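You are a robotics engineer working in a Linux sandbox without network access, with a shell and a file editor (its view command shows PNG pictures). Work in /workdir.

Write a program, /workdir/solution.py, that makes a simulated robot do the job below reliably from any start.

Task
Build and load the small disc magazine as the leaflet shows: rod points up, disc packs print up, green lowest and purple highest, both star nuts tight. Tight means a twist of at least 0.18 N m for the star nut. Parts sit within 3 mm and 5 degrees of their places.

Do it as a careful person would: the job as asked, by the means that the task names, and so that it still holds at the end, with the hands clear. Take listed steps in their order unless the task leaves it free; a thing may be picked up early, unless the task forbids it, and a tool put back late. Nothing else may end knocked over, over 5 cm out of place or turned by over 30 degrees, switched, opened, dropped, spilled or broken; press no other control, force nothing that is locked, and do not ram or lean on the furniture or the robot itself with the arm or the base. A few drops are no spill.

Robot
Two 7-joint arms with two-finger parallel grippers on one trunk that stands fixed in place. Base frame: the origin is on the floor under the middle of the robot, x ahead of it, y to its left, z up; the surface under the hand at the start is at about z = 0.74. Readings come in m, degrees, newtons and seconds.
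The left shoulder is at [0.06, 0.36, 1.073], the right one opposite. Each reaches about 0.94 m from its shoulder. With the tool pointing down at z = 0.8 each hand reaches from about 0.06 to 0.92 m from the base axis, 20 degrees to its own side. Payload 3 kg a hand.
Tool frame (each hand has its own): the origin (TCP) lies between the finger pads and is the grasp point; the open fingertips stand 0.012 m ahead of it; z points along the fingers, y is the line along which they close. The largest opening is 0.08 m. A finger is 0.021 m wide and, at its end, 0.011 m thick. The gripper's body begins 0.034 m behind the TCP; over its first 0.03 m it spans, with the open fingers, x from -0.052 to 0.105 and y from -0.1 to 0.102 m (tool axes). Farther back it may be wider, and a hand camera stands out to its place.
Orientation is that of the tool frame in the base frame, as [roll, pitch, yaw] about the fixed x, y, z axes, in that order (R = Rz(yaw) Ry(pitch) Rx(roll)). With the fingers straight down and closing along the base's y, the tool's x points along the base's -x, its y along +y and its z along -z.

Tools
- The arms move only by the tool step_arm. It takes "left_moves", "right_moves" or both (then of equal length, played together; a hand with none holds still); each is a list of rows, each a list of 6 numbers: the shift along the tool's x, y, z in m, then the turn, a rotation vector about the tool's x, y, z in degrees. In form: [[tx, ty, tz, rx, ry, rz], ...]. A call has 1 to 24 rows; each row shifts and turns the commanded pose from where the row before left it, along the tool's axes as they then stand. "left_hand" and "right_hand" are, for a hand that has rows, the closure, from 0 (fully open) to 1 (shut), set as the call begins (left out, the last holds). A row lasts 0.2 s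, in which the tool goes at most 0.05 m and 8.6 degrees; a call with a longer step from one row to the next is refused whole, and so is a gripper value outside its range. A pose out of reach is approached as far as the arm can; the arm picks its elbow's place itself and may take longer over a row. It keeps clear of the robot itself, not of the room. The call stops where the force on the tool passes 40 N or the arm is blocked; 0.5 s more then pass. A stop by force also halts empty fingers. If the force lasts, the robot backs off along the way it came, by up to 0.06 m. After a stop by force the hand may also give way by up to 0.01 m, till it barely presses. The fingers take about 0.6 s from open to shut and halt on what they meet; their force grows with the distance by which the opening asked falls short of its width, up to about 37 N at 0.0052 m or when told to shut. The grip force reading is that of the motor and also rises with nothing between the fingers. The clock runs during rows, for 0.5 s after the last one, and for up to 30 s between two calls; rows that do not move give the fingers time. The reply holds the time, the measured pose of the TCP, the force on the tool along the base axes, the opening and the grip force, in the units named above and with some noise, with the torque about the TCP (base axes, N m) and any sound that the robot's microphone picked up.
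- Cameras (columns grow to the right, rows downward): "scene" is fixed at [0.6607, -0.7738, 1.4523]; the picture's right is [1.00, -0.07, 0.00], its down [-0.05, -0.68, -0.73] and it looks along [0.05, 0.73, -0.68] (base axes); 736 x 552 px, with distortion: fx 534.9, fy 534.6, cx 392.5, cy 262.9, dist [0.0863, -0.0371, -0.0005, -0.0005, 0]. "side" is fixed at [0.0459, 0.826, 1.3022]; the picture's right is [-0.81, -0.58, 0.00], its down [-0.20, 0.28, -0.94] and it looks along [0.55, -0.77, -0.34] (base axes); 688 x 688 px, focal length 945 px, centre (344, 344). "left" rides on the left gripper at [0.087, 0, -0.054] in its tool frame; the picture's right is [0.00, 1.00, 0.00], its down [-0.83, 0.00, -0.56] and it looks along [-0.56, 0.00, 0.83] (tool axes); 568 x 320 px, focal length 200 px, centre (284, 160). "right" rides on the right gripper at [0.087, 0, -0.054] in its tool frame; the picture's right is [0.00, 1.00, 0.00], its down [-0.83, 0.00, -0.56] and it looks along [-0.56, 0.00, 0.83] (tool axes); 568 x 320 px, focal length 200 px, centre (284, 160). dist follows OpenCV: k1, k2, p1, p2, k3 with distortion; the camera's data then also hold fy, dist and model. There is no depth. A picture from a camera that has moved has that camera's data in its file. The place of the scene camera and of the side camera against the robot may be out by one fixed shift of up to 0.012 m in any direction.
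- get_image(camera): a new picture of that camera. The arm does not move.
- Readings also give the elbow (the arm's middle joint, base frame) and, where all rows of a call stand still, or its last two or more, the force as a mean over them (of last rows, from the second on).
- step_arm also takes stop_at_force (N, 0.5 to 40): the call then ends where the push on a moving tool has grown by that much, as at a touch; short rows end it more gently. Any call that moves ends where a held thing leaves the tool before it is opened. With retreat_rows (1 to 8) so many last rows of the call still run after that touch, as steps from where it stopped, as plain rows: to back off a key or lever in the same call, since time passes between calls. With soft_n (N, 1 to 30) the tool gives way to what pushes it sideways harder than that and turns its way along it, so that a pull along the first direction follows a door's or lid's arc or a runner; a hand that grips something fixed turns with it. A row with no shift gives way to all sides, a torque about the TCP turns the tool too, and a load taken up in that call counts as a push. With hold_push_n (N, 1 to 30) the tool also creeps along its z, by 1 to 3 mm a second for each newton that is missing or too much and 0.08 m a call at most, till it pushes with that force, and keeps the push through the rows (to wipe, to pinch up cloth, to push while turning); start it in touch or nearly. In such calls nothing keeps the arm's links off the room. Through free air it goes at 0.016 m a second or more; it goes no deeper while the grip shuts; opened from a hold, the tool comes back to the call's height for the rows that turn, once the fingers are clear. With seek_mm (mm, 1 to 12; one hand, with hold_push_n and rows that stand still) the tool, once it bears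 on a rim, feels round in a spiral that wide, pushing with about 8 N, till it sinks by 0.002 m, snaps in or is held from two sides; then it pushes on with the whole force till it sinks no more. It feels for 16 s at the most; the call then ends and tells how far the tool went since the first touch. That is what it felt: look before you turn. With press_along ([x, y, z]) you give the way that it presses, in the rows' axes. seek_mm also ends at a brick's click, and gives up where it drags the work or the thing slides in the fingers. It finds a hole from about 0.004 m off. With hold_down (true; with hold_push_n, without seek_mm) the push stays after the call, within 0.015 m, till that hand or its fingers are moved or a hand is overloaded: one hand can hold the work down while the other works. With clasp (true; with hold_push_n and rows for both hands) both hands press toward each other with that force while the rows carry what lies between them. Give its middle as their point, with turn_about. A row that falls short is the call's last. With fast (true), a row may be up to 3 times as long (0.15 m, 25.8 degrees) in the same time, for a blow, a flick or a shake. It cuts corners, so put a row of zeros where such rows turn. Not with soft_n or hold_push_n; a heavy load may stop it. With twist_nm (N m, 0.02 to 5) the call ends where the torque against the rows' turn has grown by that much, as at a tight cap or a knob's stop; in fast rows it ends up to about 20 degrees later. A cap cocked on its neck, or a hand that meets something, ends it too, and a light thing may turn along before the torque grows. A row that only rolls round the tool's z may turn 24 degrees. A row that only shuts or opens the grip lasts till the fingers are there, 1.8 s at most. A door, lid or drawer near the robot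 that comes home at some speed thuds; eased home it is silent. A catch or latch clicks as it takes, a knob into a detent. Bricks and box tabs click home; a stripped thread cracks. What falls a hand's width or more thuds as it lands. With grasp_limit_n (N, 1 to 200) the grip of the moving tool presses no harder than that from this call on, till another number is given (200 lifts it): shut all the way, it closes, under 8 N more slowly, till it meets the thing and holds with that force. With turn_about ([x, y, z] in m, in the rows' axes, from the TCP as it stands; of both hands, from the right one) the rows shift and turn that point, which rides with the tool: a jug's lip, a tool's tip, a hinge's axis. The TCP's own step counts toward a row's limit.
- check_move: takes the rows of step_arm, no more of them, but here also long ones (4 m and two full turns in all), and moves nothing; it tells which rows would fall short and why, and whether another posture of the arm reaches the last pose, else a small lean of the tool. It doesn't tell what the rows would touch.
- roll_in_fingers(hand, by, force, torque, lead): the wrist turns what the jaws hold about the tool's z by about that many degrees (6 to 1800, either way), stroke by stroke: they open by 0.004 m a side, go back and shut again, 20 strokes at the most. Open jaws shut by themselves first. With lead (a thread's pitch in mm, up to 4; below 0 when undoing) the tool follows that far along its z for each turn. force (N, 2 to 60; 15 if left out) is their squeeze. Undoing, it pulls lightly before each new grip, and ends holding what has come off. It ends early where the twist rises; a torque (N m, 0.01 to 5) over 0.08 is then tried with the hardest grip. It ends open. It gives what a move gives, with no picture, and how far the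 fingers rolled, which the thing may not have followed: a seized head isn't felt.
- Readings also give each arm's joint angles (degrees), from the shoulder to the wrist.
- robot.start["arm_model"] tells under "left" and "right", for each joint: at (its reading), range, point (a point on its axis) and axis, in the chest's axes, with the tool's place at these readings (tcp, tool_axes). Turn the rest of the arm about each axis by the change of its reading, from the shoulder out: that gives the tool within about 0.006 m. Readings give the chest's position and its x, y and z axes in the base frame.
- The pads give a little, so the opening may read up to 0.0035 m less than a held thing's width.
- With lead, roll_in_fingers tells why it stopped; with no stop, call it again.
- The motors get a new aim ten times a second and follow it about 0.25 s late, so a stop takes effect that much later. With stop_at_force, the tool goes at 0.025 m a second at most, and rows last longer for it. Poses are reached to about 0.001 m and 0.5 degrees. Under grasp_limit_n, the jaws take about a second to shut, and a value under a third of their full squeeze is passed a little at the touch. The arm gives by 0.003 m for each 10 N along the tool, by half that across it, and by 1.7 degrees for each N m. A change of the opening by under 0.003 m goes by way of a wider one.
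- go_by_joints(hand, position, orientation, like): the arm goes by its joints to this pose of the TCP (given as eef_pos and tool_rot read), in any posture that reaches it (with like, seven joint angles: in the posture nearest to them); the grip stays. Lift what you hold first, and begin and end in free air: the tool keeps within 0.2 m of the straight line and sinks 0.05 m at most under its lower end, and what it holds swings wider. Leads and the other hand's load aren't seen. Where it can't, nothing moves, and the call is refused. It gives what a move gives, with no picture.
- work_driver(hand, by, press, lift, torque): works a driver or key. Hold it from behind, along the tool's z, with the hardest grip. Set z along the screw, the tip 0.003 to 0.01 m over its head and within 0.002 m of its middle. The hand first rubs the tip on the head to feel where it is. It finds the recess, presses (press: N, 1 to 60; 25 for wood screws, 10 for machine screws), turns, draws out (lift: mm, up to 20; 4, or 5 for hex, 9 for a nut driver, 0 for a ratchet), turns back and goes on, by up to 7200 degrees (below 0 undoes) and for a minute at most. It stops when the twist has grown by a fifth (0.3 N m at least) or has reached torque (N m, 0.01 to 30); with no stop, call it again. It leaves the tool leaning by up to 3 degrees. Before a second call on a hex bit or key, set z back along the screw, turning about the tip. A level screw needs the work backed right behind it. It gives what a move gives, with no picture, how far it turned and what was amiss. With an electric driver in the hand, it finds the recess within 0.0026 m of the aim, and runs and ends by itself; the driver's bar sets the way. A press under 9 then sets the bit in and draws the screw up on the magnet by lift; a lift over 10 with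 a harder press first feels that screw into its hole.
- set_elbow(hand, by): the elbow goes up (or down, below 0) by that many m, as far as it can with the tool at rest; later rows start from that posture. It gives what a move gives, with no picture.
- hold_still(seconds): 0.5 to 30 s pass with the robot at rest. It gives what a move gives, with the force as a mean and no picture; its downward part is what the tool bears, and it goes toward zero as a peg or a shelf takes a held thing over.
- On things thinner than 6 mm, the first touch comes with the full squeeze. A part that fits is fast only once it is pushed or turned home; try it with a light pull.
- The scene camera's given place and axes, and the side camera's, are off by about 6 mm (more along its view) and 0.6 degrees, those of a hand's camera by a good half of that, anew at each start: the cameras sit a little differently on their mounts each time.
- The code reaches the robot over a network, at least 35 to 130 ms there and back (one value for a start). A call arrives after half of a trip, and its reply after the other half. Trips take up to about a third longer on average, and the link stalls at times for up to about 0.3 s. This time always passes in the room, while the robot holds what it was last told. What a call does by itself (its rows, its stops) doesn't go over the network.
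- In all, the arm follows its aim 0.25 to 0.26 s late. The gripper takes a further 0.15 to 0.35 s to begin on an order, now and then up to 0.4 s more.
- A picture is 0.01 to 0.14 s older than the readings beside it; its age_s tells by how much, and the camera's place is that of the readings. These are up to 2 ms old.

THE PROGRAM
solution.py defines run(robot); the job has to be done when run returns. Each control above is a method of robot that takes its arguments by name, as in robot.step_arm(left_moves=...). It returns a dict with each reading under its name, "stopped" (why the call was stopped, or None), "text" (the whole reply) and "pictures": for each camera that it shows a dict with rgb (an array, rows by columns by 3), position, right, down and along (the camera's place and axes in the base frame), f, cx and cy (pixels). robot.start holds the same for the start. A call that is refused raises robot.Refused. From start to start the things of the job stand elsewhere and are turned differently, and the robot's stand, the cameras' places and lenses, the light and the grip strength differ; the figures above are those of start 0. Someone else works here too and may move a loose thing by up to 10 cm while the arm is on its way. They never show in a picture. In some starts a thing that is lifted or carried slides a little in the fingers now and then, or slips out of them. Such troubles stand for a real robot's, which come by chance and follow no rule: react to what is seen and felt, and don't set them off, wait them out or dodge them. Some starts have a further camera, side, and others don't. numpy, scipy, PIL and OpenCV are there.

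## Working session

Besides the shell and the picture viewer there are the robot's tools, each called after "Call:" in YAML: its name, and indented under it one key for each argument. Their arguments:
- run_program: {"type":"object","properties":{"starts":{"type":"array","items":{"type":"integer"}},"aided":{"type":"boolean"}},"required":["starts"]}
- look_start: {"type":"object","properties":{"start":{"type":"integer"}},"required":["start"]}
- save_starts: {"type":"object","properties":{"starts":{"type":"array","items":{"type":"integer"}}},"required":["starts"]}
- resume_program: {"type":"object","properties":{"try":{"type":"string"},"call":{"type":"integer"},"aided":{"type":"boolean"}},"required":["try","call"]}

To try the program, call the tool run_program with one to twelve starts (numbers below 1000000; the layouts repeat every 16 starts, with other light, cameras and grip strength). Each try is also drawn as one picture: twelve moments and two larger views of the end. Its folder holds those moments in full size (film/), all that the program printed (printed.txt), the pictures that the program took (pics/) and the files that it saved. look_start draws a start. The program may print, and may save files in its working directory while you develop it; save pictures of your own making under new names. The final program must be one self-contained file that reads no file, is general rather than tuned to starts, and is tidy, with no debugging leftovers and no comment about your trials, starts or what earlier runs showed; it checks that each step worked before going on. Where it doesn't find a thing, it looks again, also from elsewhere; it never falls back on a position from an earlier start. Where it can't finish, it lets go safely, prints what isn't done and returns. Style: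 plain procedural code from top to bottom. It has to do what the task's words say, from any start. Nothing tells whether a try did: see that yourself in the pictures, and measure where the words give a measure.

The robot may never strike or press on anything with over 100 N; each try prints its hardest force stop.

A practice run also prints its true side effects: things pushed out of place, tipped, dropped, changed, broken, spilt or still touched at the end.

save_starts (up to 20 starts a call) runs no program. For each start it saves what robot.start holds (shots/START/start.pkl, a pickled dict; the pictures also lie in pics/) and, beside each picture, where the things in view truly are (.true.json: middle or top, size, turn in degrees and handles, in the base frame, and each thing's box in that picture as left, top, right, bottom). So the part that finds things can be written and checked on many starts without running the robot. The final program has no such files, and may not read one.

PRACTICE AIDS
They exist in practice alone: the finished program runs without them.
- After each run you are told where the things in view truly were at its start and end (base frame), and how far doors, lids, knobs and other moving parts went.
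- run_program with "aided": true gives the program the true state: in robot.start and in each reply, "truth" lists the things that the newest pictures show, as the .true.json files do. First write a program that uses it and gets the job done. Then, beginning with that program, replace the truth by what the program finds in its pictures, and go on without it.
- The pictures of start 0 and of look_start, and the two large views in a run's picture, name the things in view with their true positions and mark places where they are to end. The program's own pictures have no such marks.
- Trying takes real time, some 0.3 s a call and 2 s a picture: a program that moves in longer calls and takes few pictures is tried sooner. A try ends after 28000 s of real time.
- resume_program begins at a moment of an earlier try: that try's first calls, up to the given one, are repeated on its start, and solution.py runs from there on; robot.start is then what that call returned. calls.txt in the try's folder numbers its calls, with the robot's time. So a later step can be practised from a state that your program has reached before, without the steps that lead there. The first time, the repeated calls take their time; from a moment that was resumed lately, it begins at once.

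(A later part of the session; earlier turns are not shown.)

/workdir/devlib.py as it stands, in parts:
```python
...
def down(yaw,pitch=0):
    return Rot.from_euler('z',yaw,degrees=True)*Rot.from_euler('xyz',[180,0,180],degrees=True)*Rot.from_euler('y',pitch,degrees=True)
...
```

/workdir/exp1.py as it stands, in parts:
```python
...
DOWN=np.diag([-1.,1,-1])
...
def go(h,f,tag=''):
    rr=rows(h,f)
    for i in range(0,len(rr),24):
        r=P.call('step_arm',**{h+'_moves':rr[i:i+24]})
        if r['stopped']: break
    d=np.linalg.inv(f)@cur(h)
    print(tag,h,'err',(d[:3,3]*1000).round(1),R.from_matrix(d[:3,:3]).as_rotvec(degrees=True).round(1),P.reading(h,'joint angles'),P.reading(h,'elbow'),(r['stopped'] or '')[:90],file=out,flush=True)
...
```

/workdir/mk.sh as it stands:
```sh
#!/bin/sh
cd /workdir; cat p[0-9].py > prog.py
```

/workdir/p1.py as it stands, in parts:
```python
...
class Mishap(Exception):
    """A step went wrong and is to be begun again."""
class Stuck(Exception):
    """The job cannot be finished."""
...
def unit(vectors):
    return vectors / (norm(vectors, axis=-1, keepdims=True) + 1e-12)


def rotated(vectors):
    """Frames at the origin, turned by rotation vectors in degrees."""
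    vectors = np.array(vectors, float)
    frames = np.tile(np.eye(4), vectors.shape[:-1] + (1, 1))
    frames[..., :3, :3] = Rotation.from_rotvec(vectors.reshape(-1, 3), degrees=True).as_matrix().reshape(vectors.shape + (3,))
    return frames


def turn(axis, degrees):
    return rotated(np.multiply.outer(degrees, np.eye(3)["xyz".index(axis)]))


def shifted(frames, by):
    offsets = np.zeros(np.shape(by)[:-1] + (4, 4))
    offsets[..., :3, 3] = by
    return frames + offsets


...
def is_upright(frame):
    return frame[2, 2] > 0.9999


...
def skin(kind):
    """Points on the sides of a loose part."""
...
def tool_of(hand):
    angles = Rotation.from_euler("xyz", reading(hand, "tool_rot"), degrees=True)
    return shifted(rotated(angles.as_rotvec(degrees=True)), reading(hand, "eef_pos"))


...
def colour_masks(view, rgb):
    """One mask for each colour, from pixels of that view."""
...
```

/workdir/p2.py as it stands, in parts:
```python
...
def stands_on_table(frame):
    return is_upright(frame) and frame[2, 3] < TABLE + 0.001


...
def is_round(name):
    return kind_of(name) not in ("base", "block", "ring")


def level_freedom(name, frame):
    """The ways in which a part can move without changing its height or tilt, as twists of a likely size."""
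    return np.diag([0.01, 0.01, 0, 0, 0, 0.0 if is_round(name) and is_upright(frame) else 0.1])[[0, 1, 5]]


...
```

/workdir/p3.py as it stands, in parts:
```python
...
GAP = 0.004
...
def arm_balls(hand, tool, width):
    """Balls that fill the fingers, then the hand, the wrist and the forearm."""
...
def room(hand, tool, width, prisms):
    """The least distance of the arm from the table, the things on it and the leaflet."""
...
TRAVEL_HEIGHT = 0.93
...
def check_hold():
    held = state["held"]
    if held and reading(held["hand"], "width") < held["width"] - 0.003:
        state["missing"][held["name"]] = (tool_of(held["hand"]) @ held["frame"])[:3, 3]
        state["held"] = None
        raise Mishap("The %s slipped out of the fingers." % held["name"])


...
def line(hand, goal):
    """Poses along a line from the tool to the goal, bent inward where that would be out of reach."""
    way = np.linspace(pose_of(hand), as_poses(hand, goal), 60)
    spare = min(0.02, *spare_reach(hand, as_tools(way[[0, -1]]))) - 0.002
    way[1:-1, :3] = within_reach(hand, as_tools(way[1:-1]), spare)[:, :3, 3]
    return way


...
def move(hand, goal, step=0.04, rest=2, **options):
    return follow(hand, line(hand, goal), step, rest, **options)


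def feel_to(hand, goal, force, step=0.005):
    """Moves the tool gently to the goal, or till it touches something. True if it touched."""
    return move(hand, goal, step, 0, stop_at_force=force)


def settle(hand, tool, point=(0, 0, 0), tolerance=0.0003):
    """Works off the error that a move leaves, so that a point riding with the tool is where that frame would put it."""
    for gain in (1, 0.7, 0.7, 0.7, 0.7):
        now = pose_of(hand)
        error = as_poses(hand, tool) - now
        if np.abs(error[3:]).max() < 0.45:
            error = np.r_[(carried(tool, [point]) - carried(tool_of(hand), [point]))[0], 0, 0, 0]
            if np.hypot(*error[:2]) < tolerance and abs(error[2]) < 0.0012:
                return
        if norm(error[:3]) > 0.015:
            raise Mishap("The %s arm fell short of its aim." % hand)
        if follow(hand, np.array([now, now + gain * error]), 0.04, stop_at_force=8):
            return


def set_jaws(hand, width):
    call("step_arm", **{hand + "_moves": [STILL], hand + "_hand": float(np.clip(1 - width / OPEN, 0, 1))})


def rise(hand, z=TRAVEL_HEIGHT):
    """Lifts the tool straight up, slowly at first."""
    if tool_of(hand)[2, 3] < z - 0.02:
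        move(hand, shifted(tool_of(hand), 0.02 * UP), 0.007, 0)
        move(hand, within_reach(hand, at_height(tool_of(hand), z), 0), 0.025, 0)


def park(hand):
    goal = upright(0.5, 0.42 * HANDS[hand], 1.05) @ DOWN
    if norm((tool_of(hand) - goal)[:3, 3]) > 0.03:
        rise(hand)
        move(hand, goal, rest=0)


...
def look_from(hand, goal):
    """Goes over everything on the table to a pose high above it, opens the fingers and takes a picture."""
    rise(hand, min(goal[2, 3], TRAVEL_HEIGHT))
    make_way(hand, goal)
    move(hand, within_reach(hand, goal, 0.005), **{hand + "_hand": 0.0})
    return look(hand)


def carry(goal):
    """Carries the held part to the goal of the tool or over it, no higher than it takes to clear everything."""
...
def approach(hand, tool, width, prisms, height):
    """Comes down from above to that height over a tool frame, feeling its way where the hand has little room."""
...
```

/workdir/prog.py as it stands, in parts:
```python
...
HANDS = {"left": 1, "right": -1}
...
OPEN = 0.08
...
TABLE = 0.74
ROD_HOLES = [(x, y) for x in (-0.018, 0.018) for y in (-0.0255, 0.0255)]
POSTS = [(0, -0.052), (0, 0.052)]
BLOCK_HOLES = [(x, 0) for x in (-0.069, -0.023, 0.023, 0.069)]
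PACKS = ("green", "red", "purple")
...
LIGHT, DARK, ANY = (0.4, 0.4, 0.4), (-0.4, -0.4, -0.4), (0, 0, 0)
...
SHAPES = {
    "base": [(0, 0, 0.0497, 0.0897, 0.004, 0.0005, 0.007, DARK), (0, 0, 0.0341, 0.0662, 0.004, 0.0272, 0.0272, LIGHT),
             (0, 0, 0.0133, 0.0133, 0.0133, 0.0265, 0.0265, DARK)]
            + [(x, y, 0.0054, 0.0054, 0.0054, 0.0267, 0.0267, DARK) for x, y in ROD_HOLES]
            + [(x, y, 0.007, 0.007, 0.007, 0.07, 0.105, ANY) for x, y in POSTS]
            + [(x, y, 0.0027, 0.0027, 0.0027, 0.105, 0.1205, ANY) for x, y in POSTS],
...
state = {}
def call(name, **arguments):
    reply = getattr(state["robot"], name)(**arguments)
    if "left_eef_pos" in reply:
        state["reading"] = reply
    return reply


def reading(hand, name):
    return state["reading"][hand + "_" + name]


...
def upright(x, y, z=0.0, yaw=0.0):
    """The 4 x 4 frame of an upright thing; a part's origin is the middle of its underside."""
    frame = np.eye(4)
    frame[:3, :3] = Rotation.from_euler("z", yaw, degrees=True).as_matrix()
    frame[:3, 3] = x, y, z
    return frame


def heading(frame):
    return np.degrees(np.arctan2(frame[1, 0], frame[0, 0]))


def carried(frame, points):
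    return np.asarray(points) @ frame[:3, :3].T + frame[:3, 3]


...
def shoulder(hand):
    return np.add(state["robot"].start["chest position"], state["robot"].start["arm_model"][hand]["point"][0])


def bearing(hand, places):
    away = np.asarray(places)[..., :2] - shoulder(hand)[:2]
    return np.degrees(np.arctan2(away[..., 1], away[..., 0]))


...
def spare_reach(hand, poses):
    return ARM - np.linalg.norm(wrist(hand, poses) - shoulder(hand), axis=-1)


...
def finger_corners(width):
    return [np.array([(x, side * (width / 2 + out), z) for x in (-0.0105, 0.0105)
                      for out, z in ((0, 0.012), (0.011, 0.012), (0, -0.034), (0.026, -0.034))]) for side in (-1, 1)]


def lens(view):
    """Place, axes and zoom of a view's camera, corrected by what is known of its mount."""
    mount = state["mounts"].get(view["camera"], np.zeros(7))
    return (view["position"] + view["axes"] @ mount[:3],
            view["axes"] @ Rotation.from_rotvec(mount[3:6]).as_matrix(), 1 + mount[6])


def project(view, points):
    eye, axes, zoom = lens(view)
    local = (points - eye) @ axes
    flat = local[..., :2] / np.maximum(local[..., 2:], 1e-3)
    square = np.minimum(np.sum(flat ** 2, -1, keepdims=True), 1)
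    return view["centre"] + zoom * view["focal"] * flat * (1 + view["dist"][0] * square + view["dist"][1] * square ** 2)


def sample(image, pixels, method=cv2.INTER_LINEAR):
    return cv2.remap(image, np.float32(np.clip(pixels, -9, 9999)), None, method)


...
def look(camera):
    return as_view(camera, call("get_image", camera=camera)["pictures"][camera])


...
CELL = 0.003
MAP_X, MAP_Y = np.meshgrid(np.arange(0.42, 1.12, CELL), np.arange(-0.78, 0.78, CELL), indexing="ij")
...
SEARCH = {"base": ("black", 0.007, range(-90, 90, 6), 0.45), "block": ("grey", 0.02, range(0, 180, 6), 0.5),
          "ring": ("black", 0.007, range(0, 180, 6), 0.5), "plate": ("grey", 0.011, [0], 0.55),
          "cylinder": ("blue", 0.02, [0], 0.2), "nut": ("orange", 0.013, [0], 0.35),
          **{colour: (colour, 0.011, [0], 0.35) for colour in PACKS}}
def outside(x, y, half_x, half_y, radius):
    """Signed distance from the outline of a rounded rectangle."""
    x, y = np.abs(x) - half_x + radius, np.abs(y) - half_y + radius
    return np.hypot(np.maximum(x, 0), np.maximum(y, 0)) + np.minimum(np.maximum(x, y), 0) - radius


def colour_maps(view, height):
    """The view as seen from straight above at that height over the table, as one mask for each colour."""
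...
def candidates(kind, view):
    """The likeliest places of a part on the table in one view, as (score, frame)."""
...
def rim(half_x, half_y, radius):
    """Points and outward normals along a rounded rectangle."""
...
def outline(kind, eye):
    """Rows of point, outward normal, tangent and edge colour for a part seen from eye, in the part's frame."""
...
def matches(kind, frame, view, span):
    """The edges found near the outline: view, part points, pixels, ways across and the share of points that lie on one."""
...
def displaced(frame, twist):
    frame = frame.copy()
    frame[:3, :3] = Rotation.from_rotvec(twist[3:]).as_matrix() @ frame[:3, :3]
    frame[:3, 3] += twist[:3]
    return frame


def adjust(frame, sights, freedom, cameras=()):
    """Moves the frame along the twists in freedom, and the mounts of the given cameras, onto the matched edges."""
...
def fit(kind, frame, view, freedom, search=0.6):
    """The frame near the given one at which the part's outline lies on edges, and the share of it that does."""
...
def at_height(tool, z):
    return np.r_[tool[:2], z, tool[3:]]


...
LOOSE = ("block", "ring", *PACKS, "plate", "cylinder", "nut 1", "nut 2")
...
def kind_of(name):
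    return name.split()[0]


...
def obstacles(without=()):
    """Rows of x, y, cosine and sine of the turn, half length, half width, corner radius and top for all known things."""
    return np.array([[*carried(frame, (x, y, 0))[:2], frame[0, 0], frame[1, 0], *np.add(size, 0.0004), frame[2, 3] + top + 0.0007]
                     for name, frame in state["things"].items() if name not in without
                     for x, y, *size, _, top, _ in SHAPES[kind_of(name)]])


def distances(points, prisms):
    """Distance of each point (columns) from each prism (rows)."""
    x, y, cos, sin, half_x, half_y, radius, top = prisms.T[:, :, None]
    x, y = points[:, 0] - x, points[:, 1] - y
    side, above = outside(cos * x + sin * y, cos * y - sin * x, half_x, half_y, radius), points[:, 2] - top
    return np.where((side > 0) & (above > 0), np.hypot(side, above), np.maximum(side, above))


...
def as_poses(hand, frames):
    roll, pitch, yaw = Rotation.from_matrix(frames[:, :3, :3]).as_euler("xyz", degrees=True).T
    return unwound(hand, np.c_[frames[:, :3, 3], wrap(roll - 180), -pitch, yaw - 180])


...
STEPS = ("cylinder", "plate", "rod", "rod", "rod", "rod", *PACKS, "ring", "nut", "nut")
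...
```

```bash
cd /workdir && python - <<'EOF'
import re
s=open('p3.py').read()
s=s.replace('''state["missing"][held["name"]] = (tool_of(held["hand"]) @ held["frame"])[:3, 3]''','''state["missing"][held["name"]] = tool_of(held["hand"]) @ held["frame"]''')
s=s.replace("abs(error[2]) < 0.0012","abs(error[2]) < 0.0008")
open('p3.py','w').write(s)
EOF
cat > p4.py <<'EOF'


# ---------------------------------------------------------------- knowing where things are

def covers(name, frame, point):
    x, y, _ = carried(inv(frame), [point])[0]
    return outside(x, y, *SHAPES[kind_of(name)][0][2:5]) < 0.006


def note(name, frame):
    """Records where a thing is; the rods that still stand in the block go with it."""
    state["things"][name] = frame
    if name == "block":
        for rod in state["in block"]:
            state["things"][rod] = frame @ upright(BLOCK_HOLES[rod], 0, 0.008)


def best_find(name, views):
    """Where the views show an upright part that is not one of the other known things, or None."""
    kind, finds = kind_of(name), []
    for view in views:
        for score, frame in candidates(kind, view)[:4]:
            frame, support = fit(name, frame, view, 1.0)
            taken = any(covers(other, place, frame[:3, 3]) for other, place in state["things"].items() if other not in BLOCK_HOLES)
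            if support > 0.5 and score + support > SEARCH[kind][3] + 0.85 and not taken:
                finds.append((score + support - norm(frame[:2, 3] - view["position"][:2]) / 2, frame))
    return max(finds, key=lambda find: find[0])[1] if finds else None


def survey(x=0.64, pitch=2):
    stops = (("left", 0.40), ("left", 0.12), ("right", -0.44), ("right", -0.16))
    return [look_from(hand, upright(x, y, 1.03) @ turn("y", pitch) @ DOWN) for hand, y in stops]


def views_around(hand, place):
    """Close views of a place from all sides."""
    views = []
    for yaw, pitch, z in ((60, 0, 0.92), (0, -20, 0.93), (-15, 0, 0.91), (-90, 0, 0.91), (-170, 20, 0.92), (-90, 0, 0.98)):
        tool = upright(*place[:2], z, bearing(hand, place) + HANDS[hand] * yaw) @ turn("y", pitch) @ DOWN
        views.append(look_from(hand, shifted(tool, (*-tool[:2, 2] * (z - TABLE - 0.03) - (0.1 * (z > 0.95), 0), 0))))
    return views


def calibrate(hand, base, views):
    """Looks at the base from all sides, and so finds the mount of the hand's camera and the base as that arm sees it."""
    views = [view for view in views if view["hand"] == hand] + views_around(hand, base[:3, 3])
    state["mounts"][hand] = np.zeros(7)
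    fits = [fit("base", base, view, 1.5) for view in views]
    sights = [matches("base", frame, view, 2) for (frame, support), view in zip(fits, views) if support > 0.5]
    for _ in range(4):
        if len(sights) < 4:
            raise Mishap("The %s hand's pictures of the base do not agree." % hand)
        base = adjust(base, sights, level_freedom("base", base), [hand])
        sights = [sight for sight in (matches("base", base, view, 2) for view in views) if sight[-1] > 0.4]
    state["bases"][hand] = state["things"]["base"] = base
    print("DBG base", hand, base[:3, 3].round(4), round(heading(base), 2), [round(float(sight[-1]), 2) for sight in sights], (state["mounts"][hand] * 1000).round(1))


def map_table(views):
    """Notes where bare wood is seen, and where it ends at the foot of the leaflet."""
    wood = np.max([colour_maps(view, 0.0)["wood"] for view in views], axis=0)
    state["bare"] = cv2.distanceTransform(np.uint8(wood), cv2.DIST_L2, 5) * CELL
    blocked = cv2.morphologyEx(1 - wood, cv2.MORPH_OPEN, np.ones((25, 25), np.uint8)) > 0
    edge = np.where(blocked & (MAP_X > 0.86) & (np.abs(MAP_Y) < 0.55), MAP_X, MAP_X.max()).min(0)
    state["far edge"] = cv2.erode(edge[None], np.ones((1, 21), np.uint8))[0]


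def find(names, views):
    """Finds upright parts in the views; for those that are not found there, it looks again from elsewhere."""
    for other_look in ((0.64, 2), (0.74, -12), (0.58, 14), None):
        for name in names:
            frame = None if name in state["things"] else best_find(name, views)
            if frame is not None:
                note(name, frame)
        missing = [name for name in names if name not in state["things"]]
        if not missing:
            return
        views = survey(*other_look) if other_look else []
    raise Stuck("Not found: %s." % ", ".join(missing))


def find_everything():
    state.update(things={}, mounts={})
    views = survey()
    find(["base"], views)
    for hand in HANDS:
        calibrate(hand, state["things"]["base"], views)
    for view in views:
        view["maps"].clear()
    map_table(views)
    find(LOOSE, views)
    return True


def give_up_place(name):
    state["in block"].discard(name)
    state["missing"][name] = state["things"].pop(name)
    raise Mishap("The %s is not seen where it should be." % name)


def measure(name, view):
    """Checks in a view that a loose part is about where it was thought to be, and notes its exact place."""
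    thing = "block" if name in state["in block"] else name
    frame, support = fit(thing, state["things"][thing], view)
    print("DBG measure", name, ((frame - state["things"][thing])[:2, 3] * 1000).round(1), round(support, 2))
    if support < 0.45:
        give_up_place(thing)
    note(thing, frame)
    if thing != name and matches(name, state["things"][name], view, 3)[-1] < 0.3:
        give_up_place(name)


# ---------------------------------------------------------------- finding a part that may lie in any way

def middle_of(kind):
    """The frame at the middle of a part's main prism, in the part's frame."""
    return upright(0, 0, np.mean(SHAPES[kind][0][5:7]))


def turned_over(kind, frame):
    return frame @ middle_of(kind) @ turn("y", 180) @ inv(middle_of(kind))


def clues(kind, view, blur):
    """For each pixel: the edge through it, as cosine and sine of twice its direction, and how well its colour suits the part."""
    if (kind, blur) not in view["maps"]:
        x, y = (cv2.Sobel(view["rgb"], -1, k, 1 - k, scale=12.5 / np.exp(view["wood"].mean())) for k in (1, 0))
        edges = np.dstack([np.sum(x * x - y * y, -1), np.sum(2 * x * y, -1)]) / (np.sum(x * x + y * y, -1, keepdims=True) + 25)
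        masks = colour_masks(view, view["rgb"])
        own = masks["grey"] | masks["black"] if kind == "rod" else masks[SEARCH[kind][0]]
        image = np.dstack([edges * np.sqrt(1 + blur ** 2 / 2), 1.0 * own - masks["wood"]]) * view["clear"][..., None]
        view["maps"][kind, blur] = cv2.GaussianBlur(np.float32(image), (0, 0), blur)
    return view["maps"][kind, blur]


def likeness(kind, middles, views, blur):
    """How well the views show the part's main prism with its middle at each of these frames."""
    rows = outline([(*SHAPES[kind][0][:-1], ANY)], np.array([0.1, 0.1 * (kind == "ring"), 0.3]))
    rows = rows[np.linspace(0, len(rows) - 1, 36).astype(int)]
    points = rows[:, :3] - middle_of(kind)[:3, 3]
    scores = 0
    for view in views:
        eye = np.einsum("ni,nij->nj", lens(view)[0] - middles[:, :3, 3], middles[:, :3, :3])
        if is_round(kind):
            facing = middles @ turn("z", np.degrees(np.arctan2(eye[:, 1], eye[:, 0])))
            eye[:, :2] = 1
        else:
            facing = middles.copy()
        facing[:, :3, :3] *= np.sign(eye)[:, None]
        pixels = project(view, carried(facing, points))
        across = unit(project(view, carried(facing, points + 0.001 * rows[:, 6:9])) - pixels)[..., ::-1] * (-1, 1)
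        across *= np.sign(np.sum(across * (pixels - pixels.mean(1, keepdims=True)), -1, keepdims=True))
        inner, edge, outer = (sample(clues(kind, view, blur), pixels + step * across) for step in (-2.5, 0, 2.5))
        x, y = np.moveaxis(across, -1, 0)
        scores += np.mean(edge[..., 0] * (x * x - y * y) + edge[..., 1] * 2 * x * y
                          + 0.5 * inner[..., 2] - 0.25 * np.maximum(outer[..., 2], 0), 1)
    thinnest = min(SHAPES[kind][0][2], np.ptp(SHAPES[kind][0][5:7]) / 2)
    clearance = np.minimum(distances(middles[:, :3, 3], obstacles()).min(0) - thinnest,
                           carried(middles, skin(kind)[::3] - middle_of(kind)[:3, 3])[..., 2].min(1) - TABLE)
    return scores / len(views) + 100 * np.minimum(clearance + 0.004, 0)


def likely_frames(kind, views, low, high):
    """The likeliest frames of a part in a box: random ones where the colour suits, each bettered by trial."""
    random = np.random.default_rng(0)
    points = random.uniform(low, high, (600, 500, 3))
    suits = sum(sample(clues(kind, view, 1.5), project(view, points))[..., 2] for view in views).ravel()
    points = points.reshape(-1, 3)[suits > max(0.6 * suits.max(), 0)]
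    points = points[[distances(point[None], obstacles()).min() > 0 for point in points[:0]] or slice(None)]
    points = np.vstack([chunk[distances(chunk, obstacles()).min(0) > 0] for chunk in np.array_split(points, 20)])
    if not len(points):
        return []
    turns = rotated(Rotation.from_quat(random.normal(size=(40000, 4))).as_rotvec(degrees=True))
    middles = shifted(turns, random.choice(points, len(turns))) @ upright(0, 0.04 * (kind == "ring"))
    scores = np.concatenate([likeness(kind, chunk, views, 3) for chunk in np.array_split(middles, 20)])
    size = norm(skin(kind) - middle_of(kind)[:3, 3], axis=1).max()
    for count, rounds, blur in ((1500, 12, 3), (300, 30, 1.5), (80, 50, 0.7)):
        middles = middles[np.argsort(-scores)[:count]]
        scores = likeness(kind, middles, views, blur)
        for _ in range(rounds):
            twists = random.normal(size=(count, 6)) * random.uniform(0, 0.0015 * blur, (count, 1)) / np.repeat([1, size], 3)
            trials = displaced(middles, twists)
            better = likeness(kind, trials, views, blur)
            middles, scores = np.where((better > scores)[:, None, None], trials, middles), np.maximum(better, scores)
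    found = []
    for middle in middles[np.argsort(-scores)]:
        if all(norm((middle - other)[:3, 3]) > 0.008 or abs(middle[:3, 2] @ other[:3, 2]) < 0.96 for other in found):
            found.append(middle)
    return [middle @ inv(middle_of(kind)) for middle in found[:4]]


def support_of(name, frame, views):
    return np.mean([matches(name, frame, view, 2)[-1] for view in views])


def print_shown(frame, view):
    """Above zero if the face of a pack that a view shows is as the frame has it: printed on top, blank below."""
    toward = unit(lens(view)[0] - frame[:3, 3]) @ frame[:3, 2]
    x, y = np.mgrid[-0.013:0.013:14j, -0.013:0.013:14j]
    pixels = project(view, carried(frame, np.dstack([x, y, np.full_like(x, 0.015 * (toward > 0))])))
    return toward * np.mean(sample(view["clear"], pixels) * (colour_masks(view, sample(view["rgb"], pixels))["grey"] - 0.05))


def refined(name, frame, views):
    """The frame fitted to the edges in the views, with the right end up."""
    kind = kind_of(name)
    for span in (3, 2, 2):
        frame = adjust(frame, [matches(name, frame, view, span) for view in views], np.diag([0.005] * 3 + [0.1] * 3))
    ends = [frame, turned_over(kind, frame)]
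    if kind in PACKS:
        return max(ends, key=lambda end: sum(print_shown(end, view) for view in views))
    if kind in ("plate", "ring"):
        return max(ends, key=lambda end: end[2, 2])
    slides = np.arange(-0.02, 0.0201, 0.001) if kind == "rod" else np.arange(-0.003, 0.0031, 0.001)
    return max((end @ upright(0, 0, slide) for end in ends for slide in slides), key=lambda end: support_of(name, end, views))


def at_rest(kind, frame, snap=0.004):
    """The frame made quite level where the part is nearly so, and set on the table where it is nearly on it."""
    tilt = np.degrees(np.arccos(np.clip(frame[2, 2], -1, 1)))
    rest = np.radians(90 * round(tilt / 90) - tilt)
    if abs(rest) * np.ptp(skin(kind), axis=0).max() < snap:
        middle = displaced(frame @ middle_of(kind), np.r_[0, 0, 0, rest * unit(np.cross(UP, frame[:3, 2]))])
        frame = middle @ inv(middle_of(kind))
    lowest = carried(frame, skin(kind))[:, 2].min() - TABLE
    return shifted(frame, -lowest * UP * (lowest < snap))


def search(name):
    """Finds a part that has slipped or has been moved: near its last place, else anywhere on the table."""
    kind, last = kind_of(name), state["missing"][name]
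    if name == "block":
        find([name], survey())
        return state["things"][name] @ turn("z", 180 * (state["things"][name][:2, 0] @ last[:2, 0] < 0))
    places, surveyed = [(last @ middle_of(kind))[:3, 3]], False
    for _ in range(8):
        place = places.pop(0)
        hand = max(HANDS, key=lambda hand: spare_reach(hand, upright(*place) @ DOWN))
        views = views_around(hand, place)
        frames = likely_frames(kind, views, (*place[:2] - 0.11, TABLE), (*place[:2] + 0.11, TABLE + 0.14))
        frames = [refined(name, frame, views) for frame in frames] + [seat for seat in seats(kind, hand).values()]
        supports = [support_of(name, frame, views) for frame in frames]
        frame = at_rest(kind, frames[np.argmax(supports)])
        middle = (frame @ middle_of(kind))[:3, 3]
        print("DBG search", name, place.round(3), np.round(supports, 2), middle.round(4), frame[:3, 2].round(3))
        if max(supports) > 0.6 and norm((middle - place)[:2]) < 0.04:
            return frame
        if max(supports) > 0.45 and norm((middle - place)[:2]) >= 0.04:
            places.insert(0, middle)
        if not places and not surveyed:
            frames = likely_frames(kind, survey(), (0.5, -0.65, TABLE), (1.02, 0.65, TABLE + 0.03))
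            places = [(frame @ middle_of(kind))[:3, 3] for frame in frames[:3]] + [state["things"][thing][:3, 3] for thing in ("base", "block")]
            surveyed = True
        if not places:
            break
    raise Stuck("The %s is not found." % name)
EOF
python - <<'EOF'
s=open('/workdir/p4.py').read()
s=s.replace("    points = points[[distances(point[None], obstacles()).min() > 0 for point in points[:0]] or slice(None)]\n","")
open('/workdir/p4.py','w').write(s)
EOF
cat > p5.py <<'EOF'


# ---------------------------------------------------------------- choosing how to hold and place a part

# Width across the fingers and height of the fingertips over the foot of an upright part that is to be fitted.
FITTING_GRIP = {"cylinder": (0.008, 0.0385), "plate": (0.05, 0.005), "rod": (0.01, 0.078), "ring": (0.058, 0.0025),
                "nut": (0.03, 0.0075), **{colour: (0.05, 0.006) for colour in PACKS}}

# For any other grip: the width, and the points along and up the part that the pads may be aimed at.
HOLDS = {"cylinder": (0.026, [(0, 0.018), (0, 0.027), (0, 0.009)]), "plate": (0.05, [(0, 0.0067)]), "nut": (0.03, [(0, 0.012)]),
         "rod": (0.01, [(0, up) for up in (0.05, 0.035, 0.07, 0.089, 0.018)]),
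         "ring": (0.058, [(along, 0.0045) for along in (0, 0.02, -0.02, 0.04, -0.04)]),
         **{colour: (0.05, [(0, 0.0075)]) for colour in PACKS}}

# Heights of a part's foot over the table: when it is seated, when it first meets the magazine,
# and the most at which it is guided well enough to be let go.
SEATING = {"cylinder": (0.008, 0.0275, 0.015), "plate": (0.045, 0.057, 0.051), "rod": (0.008, 0.0275, 0.014),
           "green": (0.059, 0.114, 0.067), "red": (0.074, 0.114, 0.079), "purple": (0.089, 0.114, 0.093),
           "ring": (0.105, 0.122, 0.108), "nut": (0.115, 0.122, 0.124)}
MOST_LEAN = 52
HANDOVER = (0.64, 0, 1.0)


def seats(kind, hand="left"):
    """The frames, as that arm sees them, of the seats on the base at which a part of that kind is still missing."""
    places = {"rod": ROD_HOLES, "nut": POSTS}.get(kind, [(0, 0)])
    return {place: state["bases"][hand] @ upright(*place, SEATING[kind][0])
            for place in places if (kind, place) not in state["fitted"].values()}


def turns_of(kind, frame, step=5):
    """All the frames in which a part lies the same way."""
    return frame @ turn("z", np.arange(0, 360, step if is_round(kind) else 180))


def seat_goals(kind):
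    seated, _, guided = SEATING[kind]
    return turns_of(kind, shifted(next(iter(seats(kind).values())), max(0, guided - seated - 0.003) * UP))


def grip_frame(along, up, pitch):
    """A tool frame in a part's frame; the fingers close along the part's x."""
    return upright(0, along, up, 90) @ turn("y", pitch) @ DOWN


def fitting_grips(kind):
    """Ways to hold an upright part from above, plainest first, as (awkwardness, lean, tool frame in the part's, roll, width)."""
    width, tips = FITTING_GRIP[kind]
    pitches = [0] if kind == "nut" else sorted(range(-45, 46, 5), key=abs)
    return [(0, abs(pitch), grip_frame(0, tips + 0.012 * np.cos(angle) + 0.0105 * abs(np.sin(angle)), pitch), 0, width)
            for pitch, angle in zip(pitches, np.radians(pitches))]


def any_grips(kind, frame):
    """Ways to hold a part as it lies, plainest first, in the same form."""
    width, aims = HOLDS[kind]
    tilt = np.degrees(np.arccos(np.clip(frame[2, 2], -1, 1)))
    points, ways = skin(kind), []
    for pitch in (pitch for pitch in range(-175, 181, 5) if abs(abs(pitch) - tilt) < MOST_LEAN and (pitch % 10 == 0 or pitch % 45 == 0)):
        for along, up in aims:
            pad_line = np.linspace((0, along, SHAPES[kind][0][5]), (0, along, SHAPES[kind][0][6]), 40)
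            for shift in (0, -0.006, 0.006):
                for depth in (0.011, 0.008, 0.0055, 0.004, 0.002, 0, -0.003):
                    grip = grip_frame(along, up, pitch) @ upright(shift, 0, depth - 0.012)
                    bite = -outside(*carried(inv(grip), pad_line).T[::2], 0.0105, 0.012, 0).min()
                    if bite > 0.0025 and carried(inv(grip), points)[:, 2].min() > -0.03:
                        awkward = max(0.008 - bite, 0) * 200 + abs(shift) * 30 + 12 * norm(np.subtract((along, up), aims[0]))
                        ways += [(awkward + abs(roll) / 8, abs(abs(pitch) - tilt), grip, roll, width)
                                 for roll in ((0, -6, 6) if kind == "ring" else (0,))]
    return sorted(ways, key=lambda way: way[0] + way[1] / 80)


def easiest(hand, tools, width, prisms, least_room):
    """Of these tool frames, the one with most room, reach and wrist travel to spare, as (ease, frame); or None."""
    poses, spare = as_poses(hand, tools), spare_reach(hand, tools)
    wound = np.abs(HANDS[hand] * (poses[:, 5] - bearing(hand, poses)) + 45)
    lean, slope = norm(poses[:, 3:5], axis=1), np.abs(tools[:, 2, 1])
    tips = carried(tools, np.vstack(finger_corners(width + 2 * GAP)))[..., 2].min(1)
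    usable = (spare > 0) & (wound < 145) & (lean < MOST_LEAN) & (slope < 0.42) & (tips > TABLE + 0.0007)
    comfort = np.minimum(spare, 0.025) / 0.04 - 0.4 * (wound / 145) ** 3 - lean / 80 - slope
    for failed in state["failed"]:
        comfort -= norm(tools[:, :3, :3] - failed[:3, :3], axis=(1, 2)) + 20 * norm((tools - failed)[:, :3, 3], axis=1) < 0.7
    best = None
    for index in np.flatnonzero(usable)[np.argsort(-comfort[usable])]:
        if best and best[0] >= comfort[index] + 1:
            break
        free = room(hand, tools[index], width + 2 * GAP, prisms)
        ease = comfort[index] + min(free / 0.008, 1)
        if free > least_room and (best is None or ease > best[0]):
            best = ease, tools[index]
    return best


def plan_move(name, goals, grips):
    """The easiest way for one hand to take a part from where it is to one of the goal frames, or None."""
    prisms, starts, best = obstacles([name]), turns_of(kind_of(name), state["things"][name]), None
    for awkward, lean, grip, roll, width in grips:
        if best and best["ease"] > 3.25 - awkward - lean / 80 - 0.3 * (lean > 0):
            break
        for hand in HANDS if (goals @ grip)[:, 2, 2].min() < -np.cos(np.radians(MOST_LEAN)) else ():
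            take = easiest(hand, starts @ grip @ turn("x", roll), width, prisms, 0.002)
            put = take and easiest(hand, goals @ grip, width, prisms, 0.001)
            if put and (best is None or take[0] + put[0] - awkward > best["ease"]):
                best = {"ease": take[0] + put[0] - awkward, "name": name, "hand": hand, "width": width, "take": take[1], "put": put[1]}
    return best


def meeting(hand, grip, width, next_grip, next_width):
    """Tool frames at which a hand can pass a part to the other one, their fingers closing crosswise; or None."""
    side, lean = HANDS[hand], np.degrees(np.arccos(np.clip(-grip[2, 2], -1, 1))) / 2
    for twist in (-90 * side, 90 * side):
        giver = upright(*HANDOVER) @ turn("x", -side * lean) @ turn("z", twist) @ DOWN
        for taker in giver @ inv(grip) @ turn("z", np.array([-90, 90])) @ next_grip:
            if side * taker[1, 2] > 0.3 and taker[2, 2] < 0.3 and taker[0, 0] < -0.7:
                ours, theirs = arm_balls(hand, giver, width + 2 * GAP), arm_balls(OTHER[hand], taker, next_width + 2 * GAP)
                if np.min(norm(ours[:, None, :3] - theirs[:, :3], axis=-1) - ours[:, 3:] - theirs[:, 3]) > 0.004:
                    return giver, taker
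    return None


def plan_handover(name, goals):
    """A way for one hand to take a part that has toppled, and for the other to take it over and set it upright; or None."""
    kind, prisms, frame = kind_of(name), obstacles([name]), state["things"][name]
    ends = {hand: [(grip, width, put[1]) for _, _, grip, _, width in fitting_grips(kind)[:9]
                   for put in [easiest(hand, goals @ grip, width, prisms, 0.001)] if put][:3] for hand in HANDS}
    for _, _, grip, _, width in any_grips(kind, frame) if is_round(kind) else ():
        for hand in HANDS:
            take = ends[OTHER[hand]] and easiest(hand, turns_of(kind, frame) @ grip, width, prisms, 0.002)
            for next_grip, next_width, put in ends[OTHER[hand]] if take else ():
                tools = meeting(hand, grip, width, next_grip, next_width)
                if tools:
                    return {"ease": take[0], "name": name, "hand": hand, "width": width, "take": take[1], "put": put,
                            "handover": (*tools, next_grip, next_width)}
    return None


def plan_fit(name):
    """A plan that brings a part to its seat, or None. Of parts that have toppled, only a rod is fitted as it is taken."""
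    kind, frame = kind_of(name), state["things"][name]
    if is_upright(frame):
        return plan_move(name, seat_goals(kind), fitting_grips(kind))
    if kind != "rod":
        return None
    if frame[2, 2] > 0.8:
        return plan_move(name, seat_goals(kind), any_grips(kind, frame))
    return plan_handover(name, seat_goals(kind)) or plan_move(name, seat_goals(kind), any_grips(kind, frame))


def plan_with(changes, planner, name):
    """The plan that there would be with some things in other places, or gone."""
    things = state["things"]
    state["things"] = {key: frame for key, frame in {**things, **changes}.items() if frame is not None}
    plan = planner(name)
    state["things"] = things
    return plan


def staging_spots(name):
    """Free places on the table that a hand reaches well, roomiest first."""
    prisms = obstacles([name])
    size = norm(skin(kind_of(name)) - middle_of(kind_of(name))[:3, 3], axis=1).max()
    x, y, bare = np.stack([MAP_X, MAP_Y, state["bare"]])[:, ::5, ::5].reshape(3, -1)
    spots = np.c_[x, y, np.full_like(x, TABLE)]
    gaps = distances(spots, prisms)
    merit = np.minimum(gaps.min(0) - size, 0.05) + np.minimum(gaps[prisms[:, -1] > 0.8].min(0), 0.15) / 2 + np.minimum(bare, 0.08) / 2
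    merit -= np.abs(y) / 10
    near = np.min([norm(spots[:, :2] - shoulder(hand)[:2], axis=1) for hand in HANDS], axis=0) < 0.74
    merit[(bare < min(size, 0.04) + 0.02) | (gaps.min(0) < size + 0.02) | ~near] = -np.inf
    chosen = []
    while len(chosen) < 8 and np.isfinite(merit.max()):
        chosen.append(spots[merit.argmax()])
        merit[norm(spots - chosen[-1], axis=1) < 0.07] = -np.inf
    return chosen


def lying_goals(name, frame):
    """Frames in which a part rests on the free places of the table with the same side up as in that frame."""
    kind = kind_of(name)
    level = at_rest(kind, frame, np.inf)
    level = shifted(level, -(level @ middle_of(kind))[:3, 3] * (1, 1, 0))
    return np.array([upright(*spot[:2], 0, yaw) @ level for spot in staging_spots(name) for yaw in range(0, 360, 20)]).reshape(-1, 4, 4)


def plan_shift(name):
    """A plan that sets a part upright on a place of the table from which it can be fitted, or None."""
    kind, goals = kind_of(name), []
    for spot in staging_spots(name) if kind != "rod" else ():
        for yaw in [0] if is_round(kind) else range(0, 180, 30):
            plan = plan_with({name: upright(*spot, yaw)}, plan_fit, name)
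            if plan and plan["ease"] > 1.2:
                goals += list(turns_of(kind, upright(*spot, yaw), 20))
    if not goals:
        return None
    frame, goals = state["things"][name], np.array(goals)
    return plan_move(name, goals, any_grips(kind, frame)) or (plan_handover(name, goals) if frame[2, 2] < 0.8 else None)


def plan_lift_out(name):
    """A plan that lays a toppled part down again where there is more room, or None."""
    frame = state["things"][name]
    goals = lying_goals(name, frame)
    if is_upright(frame) or not len(goals):
        return None
    spun = np.concatenate([turns_of(kind_of(name), goal, 180) for goal in goals])
    return plan_move(name, spun, any_grips(kind_of(name), frame))


def plan_clearing(name):
    """A plan that shifts a loose part that lies close by, or None."""
    points = carried(state["things"][name], skin(kind_of(name)))
    gaps = {other: distances(points, obstacles(set(state["things"]) - {other})).min()
            for other in LOOSE[1:] if other != name and other not in state["fitted"]}
    plans = (plan_shift(other) for other in sorted(gaps, key=gaps.get) if gaps[other] < 0.03)
    return next(filter(None, plans), None)
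EOF
cat > p6.py <<'EOF'


# ---------------------------------------------------------------- taking a part and putting it down

def squared(frame):
    """A part's frame in the tool's once the pads have centred it and turned it square."""
    axis = unit(frame[:3, 2] * (1, 0, 1))
    across = np.array([0, np.copysign(1, frame[1, 0]), 0])
    return np.vstack([np.c_[across, np.cross(axis, across), axis, frame[:3, 3] * (1, 0, 1)], (0, 0, 0, 1)])


def grasp(hand, name, frame, width):
    """Shuts the fingers on a part that is at that frame, and checks by their opening that they hold it."""
    held = squared(inv(tool_of(hand)) @ frame)
    set_jaws(hand, 0)
    print("DBG grip", name, hand, reading(hand, "width"), (held[:3, 3] * 1000).round(1), reading(hand, "contact_force"))
    if abs(reading(hand, "width") - width + 0.0012) > 0.0035:
        set_jaws(hand, width + 2 * GAP)
        raise Mishap("The fingers did not get hold of the %s." % name)
    state["things"].pop(name, None)
    state["in block"].discard(name)
    state["held"] = {"hand": hand, "name": name, "frame": held, "width": reading(hand, "width"), "opening": width + 2 * GAP}


def take(plan):
    """Measures the part from above and again from close by, and grips it as planned."""
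    name, hand, width = plan["name"], plan["hand"], plan["width"]
    print("DBG plan", name, hand, round(plan["ease"], 2), as_poses(hand, plan["take"]).round(3), as_poses(hand, plan["put"]).round(3), "handover" in plan, "t", state["reading"]["time"])
    planned = state["things"][name]
    grip = inv(planned) @ plan["take"]
    over = 0.035 * unit(UP - plan["take"][:3, 1] * plan["take"][2, 1])
    measure(name, look_from(hand, at_height(plan["take"], max(TRAVEL_HEIGHT, plan["take"][2, 3] + 0.05))))
    if norm((state["things"][name] - planned)[:2, 3]) > 0.004:
        raise Mishap("The %s lies a little off." % name)
    set_jaws(hand, width + 2 * GAP)
    state["failed"].append(plan["take"])
    approach(hand, shifted(state["things"][name] @ grip, over), width + 2 * GAP, obstacles([name]), 0)
    measure(name, look(hand))
    tool = state["things"][name] @ grip
    settle(hand, shifted(tool, over), tolerance=0.0008)
    if feel_to(hand, tool, 5) and norm((tool - tool_of(hand))[:3, 3]) > 0.003:
        raise Mishap("The fingers met something on their way to the %s." % name)
    settle(hand, tool, tolerance=0.0005)
    grasp(hand, name, state["things"][name], width)
    state["failed"].pop()


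def hand_over(giver, taker, grip, width):
    """Passes the held part to the other hand."""
    held = state["held"]
    hand, other = held["hand"], OTHER[held["hand"]]
    park(other)
    carry(giver)
    settle(hand, giver, tolerance=0.001)
    part = tool_of(hand) @ held["frame"]
    tool = min(part @ turn("z", np.array([-90, 90])) @ grip, key=lambda tool: norm(tool - taker))
    move(other, tool @ upright(0, 0, -0.07), **{other + "_hand": 1 - (width + 2 * GAP) / OPEN})
    settle(other, tool @ upright(0, 0, -0.04), tolerance=0.0008)
    if feel_to(other, tool, 5):
        move(other, tool @ upright(0, 0, -0.07), 0.02)
        raise Mishap("The hands did not meet as planned.")
    settle(other, tool, tolerance=0.0005)
    grasp(other, held["name"], part, width)
    set_jaws(hand, held["opening"])
    move(hand, tool_of(hand) @ upright(0, 0, -0.06), 0.01)
    park(hand)


def fetch(plan):
    take(plan)
    if "handover" in plan:
        hand_over(*plan["handover"])
    carry(plan["put"])


def let_go(frame):
    held, state["held"] = state["held"], None
    note(held["name"], frame)
    set_jaws(held["hand"], held["opening"])
    rise(held["hand"])


def put_down(tool):
    """Lowers the held part till the table bears it, and lets go."""
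    held = state["held"]
    approach(held["hand"], tool, held["width"], obstacles(), 0.015)
    feel_to(held["hand"], shifted(tool, -0.01 * UP), 3, 0.003)
    let_go(at_rest(kind_of(held["name"]), tool_of(held["hand"]) @ held["frame"], np.inf))


def put_aside():
    """Sets the held part down on a free place of the table, upright if the grip allows."""
    held = state["held"]
    for pitch in (0, 90, -90, 180):
        goals = lying_goals(held["name"], turn("x", pitch))
        put = len(goals) and easiest(held["hand"], goals @ inv(held["frame"]), held["width"], obstacles(), 0.001)
        if put:
            carry(put[1])
            return put_down(put[1])
    raise Stuck("There is no place to put the %s down." % held["name"])


def shift(plan):
    fetch(plan)
    put_down(plan["put"])


# ---------------------------------------------------------------- fitting the parts

def insert(put, place):
    """Lowers the held part into its seat, feeling round for the way where it bears on a rim."""
    held = state["held"]
    hand, kind, frame = held["hand"], kind_of(held["name"]), held["frame"]
    seated, entry, guided = SEATING[kind]
    seat = seats(kind, hand)[place]
    yaw = heading(put @ frame) - heading(seat)
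    tool = seat @ turn("z", yaw if is_round(kind) else 180 * round(yaw / 180)) @ inv(frame)
    prisms, lowest = obstacles(), -0.004
    while room(hand, shifted(tool, lowest * UP), held["opening"], prisms) < 0.0005 and lowest < guided - seated - 0.002:
        lowest += 0.001
    approach(hand, tool, held["width"], prisms, entry - seated + 0.012)
    across = tool[:3, 1]
    for count in range(16):
        aside = np.sqrt(count) * (np.cross(across, UP) * np.cos(2.4 * count) * (0.0005 + 0.00003 * count) + across * np.sin(2.4 * count) * 0.0004)
        settle(hand, shifted(tool, aside + (entry - seated + 0.003) * UP), frame[:3, 3])
        touched = feel_to(hand, at_height(tool_of(hand), tool[2, 3] + lowest), 5, 0.003)
        print("DBG lower", held["name"], count, touched, (((tool_of(hand) @ frame) - seat)[:3, 3] * 1000).round(1), "lowest", round(lowest * 1000, 1), reading(hand, "contact_force"))
        if (tool_of(hand) @ frame)[2, 3] < TABLE + guided:
            return
        move(hand, at_height(tool_of(hand), tool[2, 3] + entry - seated + 0.003), 0.01)
    state["failed"].append(put)
    raise Mishap("The %s does not go in." % held["name"])


def screw_down(seat):
    """Rolls the held nut down its post till it is tight."""
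    held, state["held"] = state["held"], None
    hand = held["hand"]
    state["missing"][held["name"]] = seat
    for _ in range(5):
        text = call("roll_in_fingers", hand=hand, by=1800, force=15, torque=0.25, lead=1.0)["text"]
        above = (tool_of(hand) @ held["frame"] - seat)[2, 3]
        print("DBG roll", [line for line in text.split("\n") if not line.startswith(("left", "right", "chest"))], round(above * 1000, 1))
        if "rose to the torque" in text and above < 0.003:
            note(held["name"], state["missing"].pop(held["name"]))
            return rise(hand)
    raise Mishap("The %s does not get tight." % held["name"])


def install(plan):
    """Fits a part as planned, and checks in a picture that it sits in its place."""
    name, kind = plan["name"], kind_of(plan["name"])
    place = next(iter(seats(kind)))
    fetch(plan)
    hand = state["held"]["hand"]
    seat = seats(kind, hand)[place]
    insert(plan["put"], place)
    if kind == "nut":
        screw_down(seat)
    else:
        let_go(seat)
    support = matches(name, seat, look(hand), 2)[-1]
    print("DBG seated", name, round(support, 2))
    if support < 0.3:
        give_up_place(name)
    state["fitted"][name] = kind, place


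def recover():
    """After a mishap: puts down what is held, lifts the hands and finds the parts that have gone astray."""
    if state["held"]:
        park(OTHER[state["held"]["hand"]])
        put_aside()
    for hand in HANDS:
        rise(hand)
    for name in list(state["missing"]):
        kind, frame = kind_of(name), search(name)
        del state["missing"][name]
        note(name, frame)
        for place, seat in seats(kind).items() if kind not in ("block", "nut") else ():
            if is_upright(frame) and norm((frame - seat)[:3, 3]) < 0.003:
                state["fitted"][name] = kind, place


def fetch_awkward_part():
    """Shifts a part that the growing magazine would put out of reach. False if there is none to shift."""
    base = state["things"]["base"]
    built = {rod: base @ upright(*hole, SEATING["rod"][0]) for rod, hole in zip(BLOCK_HOLES, ROD_HOLES)}
    for name in (*PACKS, "ring", "nut 1", "nut 2"):
        if name not in state["fitted"] and name not in state["shifted"]:
            later = dict(built, ring=base @ upright(0, 0, SEATING["ring"][0])) if kind_of(name) == "nut" else built
            plan = plan_with(later, plan_fit, name)
            plan = (plan is None or plan["ease"] < 1.2) and plan_shift(name)
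            if plan:
                shift(plan)
                state["shifted"].add(name)
                return True
    return False


def do_step(step):
    """Does the next thing that a step of the leaflet needs. True once the step is done."""
    recover()
    if len(state["fitted"]) > step:
        return True
    if step in (STEPS.index("rod"), STEPS.index("ring")) and fetch_awkward_part():
        return False
    names = [name for name in state["things"] if kind_of(name) == STEPS[step] and name not in state["fitted"]]
    names = [name for name in names if name not in state["in block"] and not stands_on_table(state["things"][name])] or names
    plans = list(filter(None, map(plan_fit, names)))
    if plans:
        install(max(plans, key=lambda plan: plan["ease"]))
        return True
    plans = (planner(name) for planner in (plan_shift, plan_lift_out, plan_clearing) for name in names)
    plan = next(filter(None, plans), None)
    if plan is None:
        raise Stuck("There is no way to take the %s." % STEPS[step])
    shift(plan)
    return False


def persist(action, *arguments):
    """Repeats an action till it is done, beginning again after each mishap."""
    for _ in range(14):
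        try:
            if action(*arguments):
                return
        except Mishap as mishap:
            print(mishap)
    raise Stuck("Too many tries went wrong.")


def clear_hands():
    if state["held"]:
        park(OTHER[state["held"]["hand"]])
        put_aside()
    for hand in HANDS:
        park(hand)
    return True


def run(robot):
    state.clear()
    state.update({"robot": robot, "reading": robot.start, "bases": {}, "fitted": {}, "missing": {}, "held": None,
                  "in block": set(BLOCK_HOLES), "shifted": set(), "failed": []})
    try:
        persist(find_everything)
        for step in range(len(STEPS)):
            persist(do_step, step)
        print("The magazine is built and loaded.")
    except (Stuck, robot.Refused) as problem:
        print(problem, "Not fitted: %s." % ", ".join(STEPS[len(state["fitted"]):]))
    try:
        persist(clear_hands)
    except (Stuck, robot.Refused) as problem:
        print(problem, "The hands could not be cleared.")
EOF
./mk.sh && python -c "import prog" && wc -l prog.py
```

```text
1403 prog.py
```

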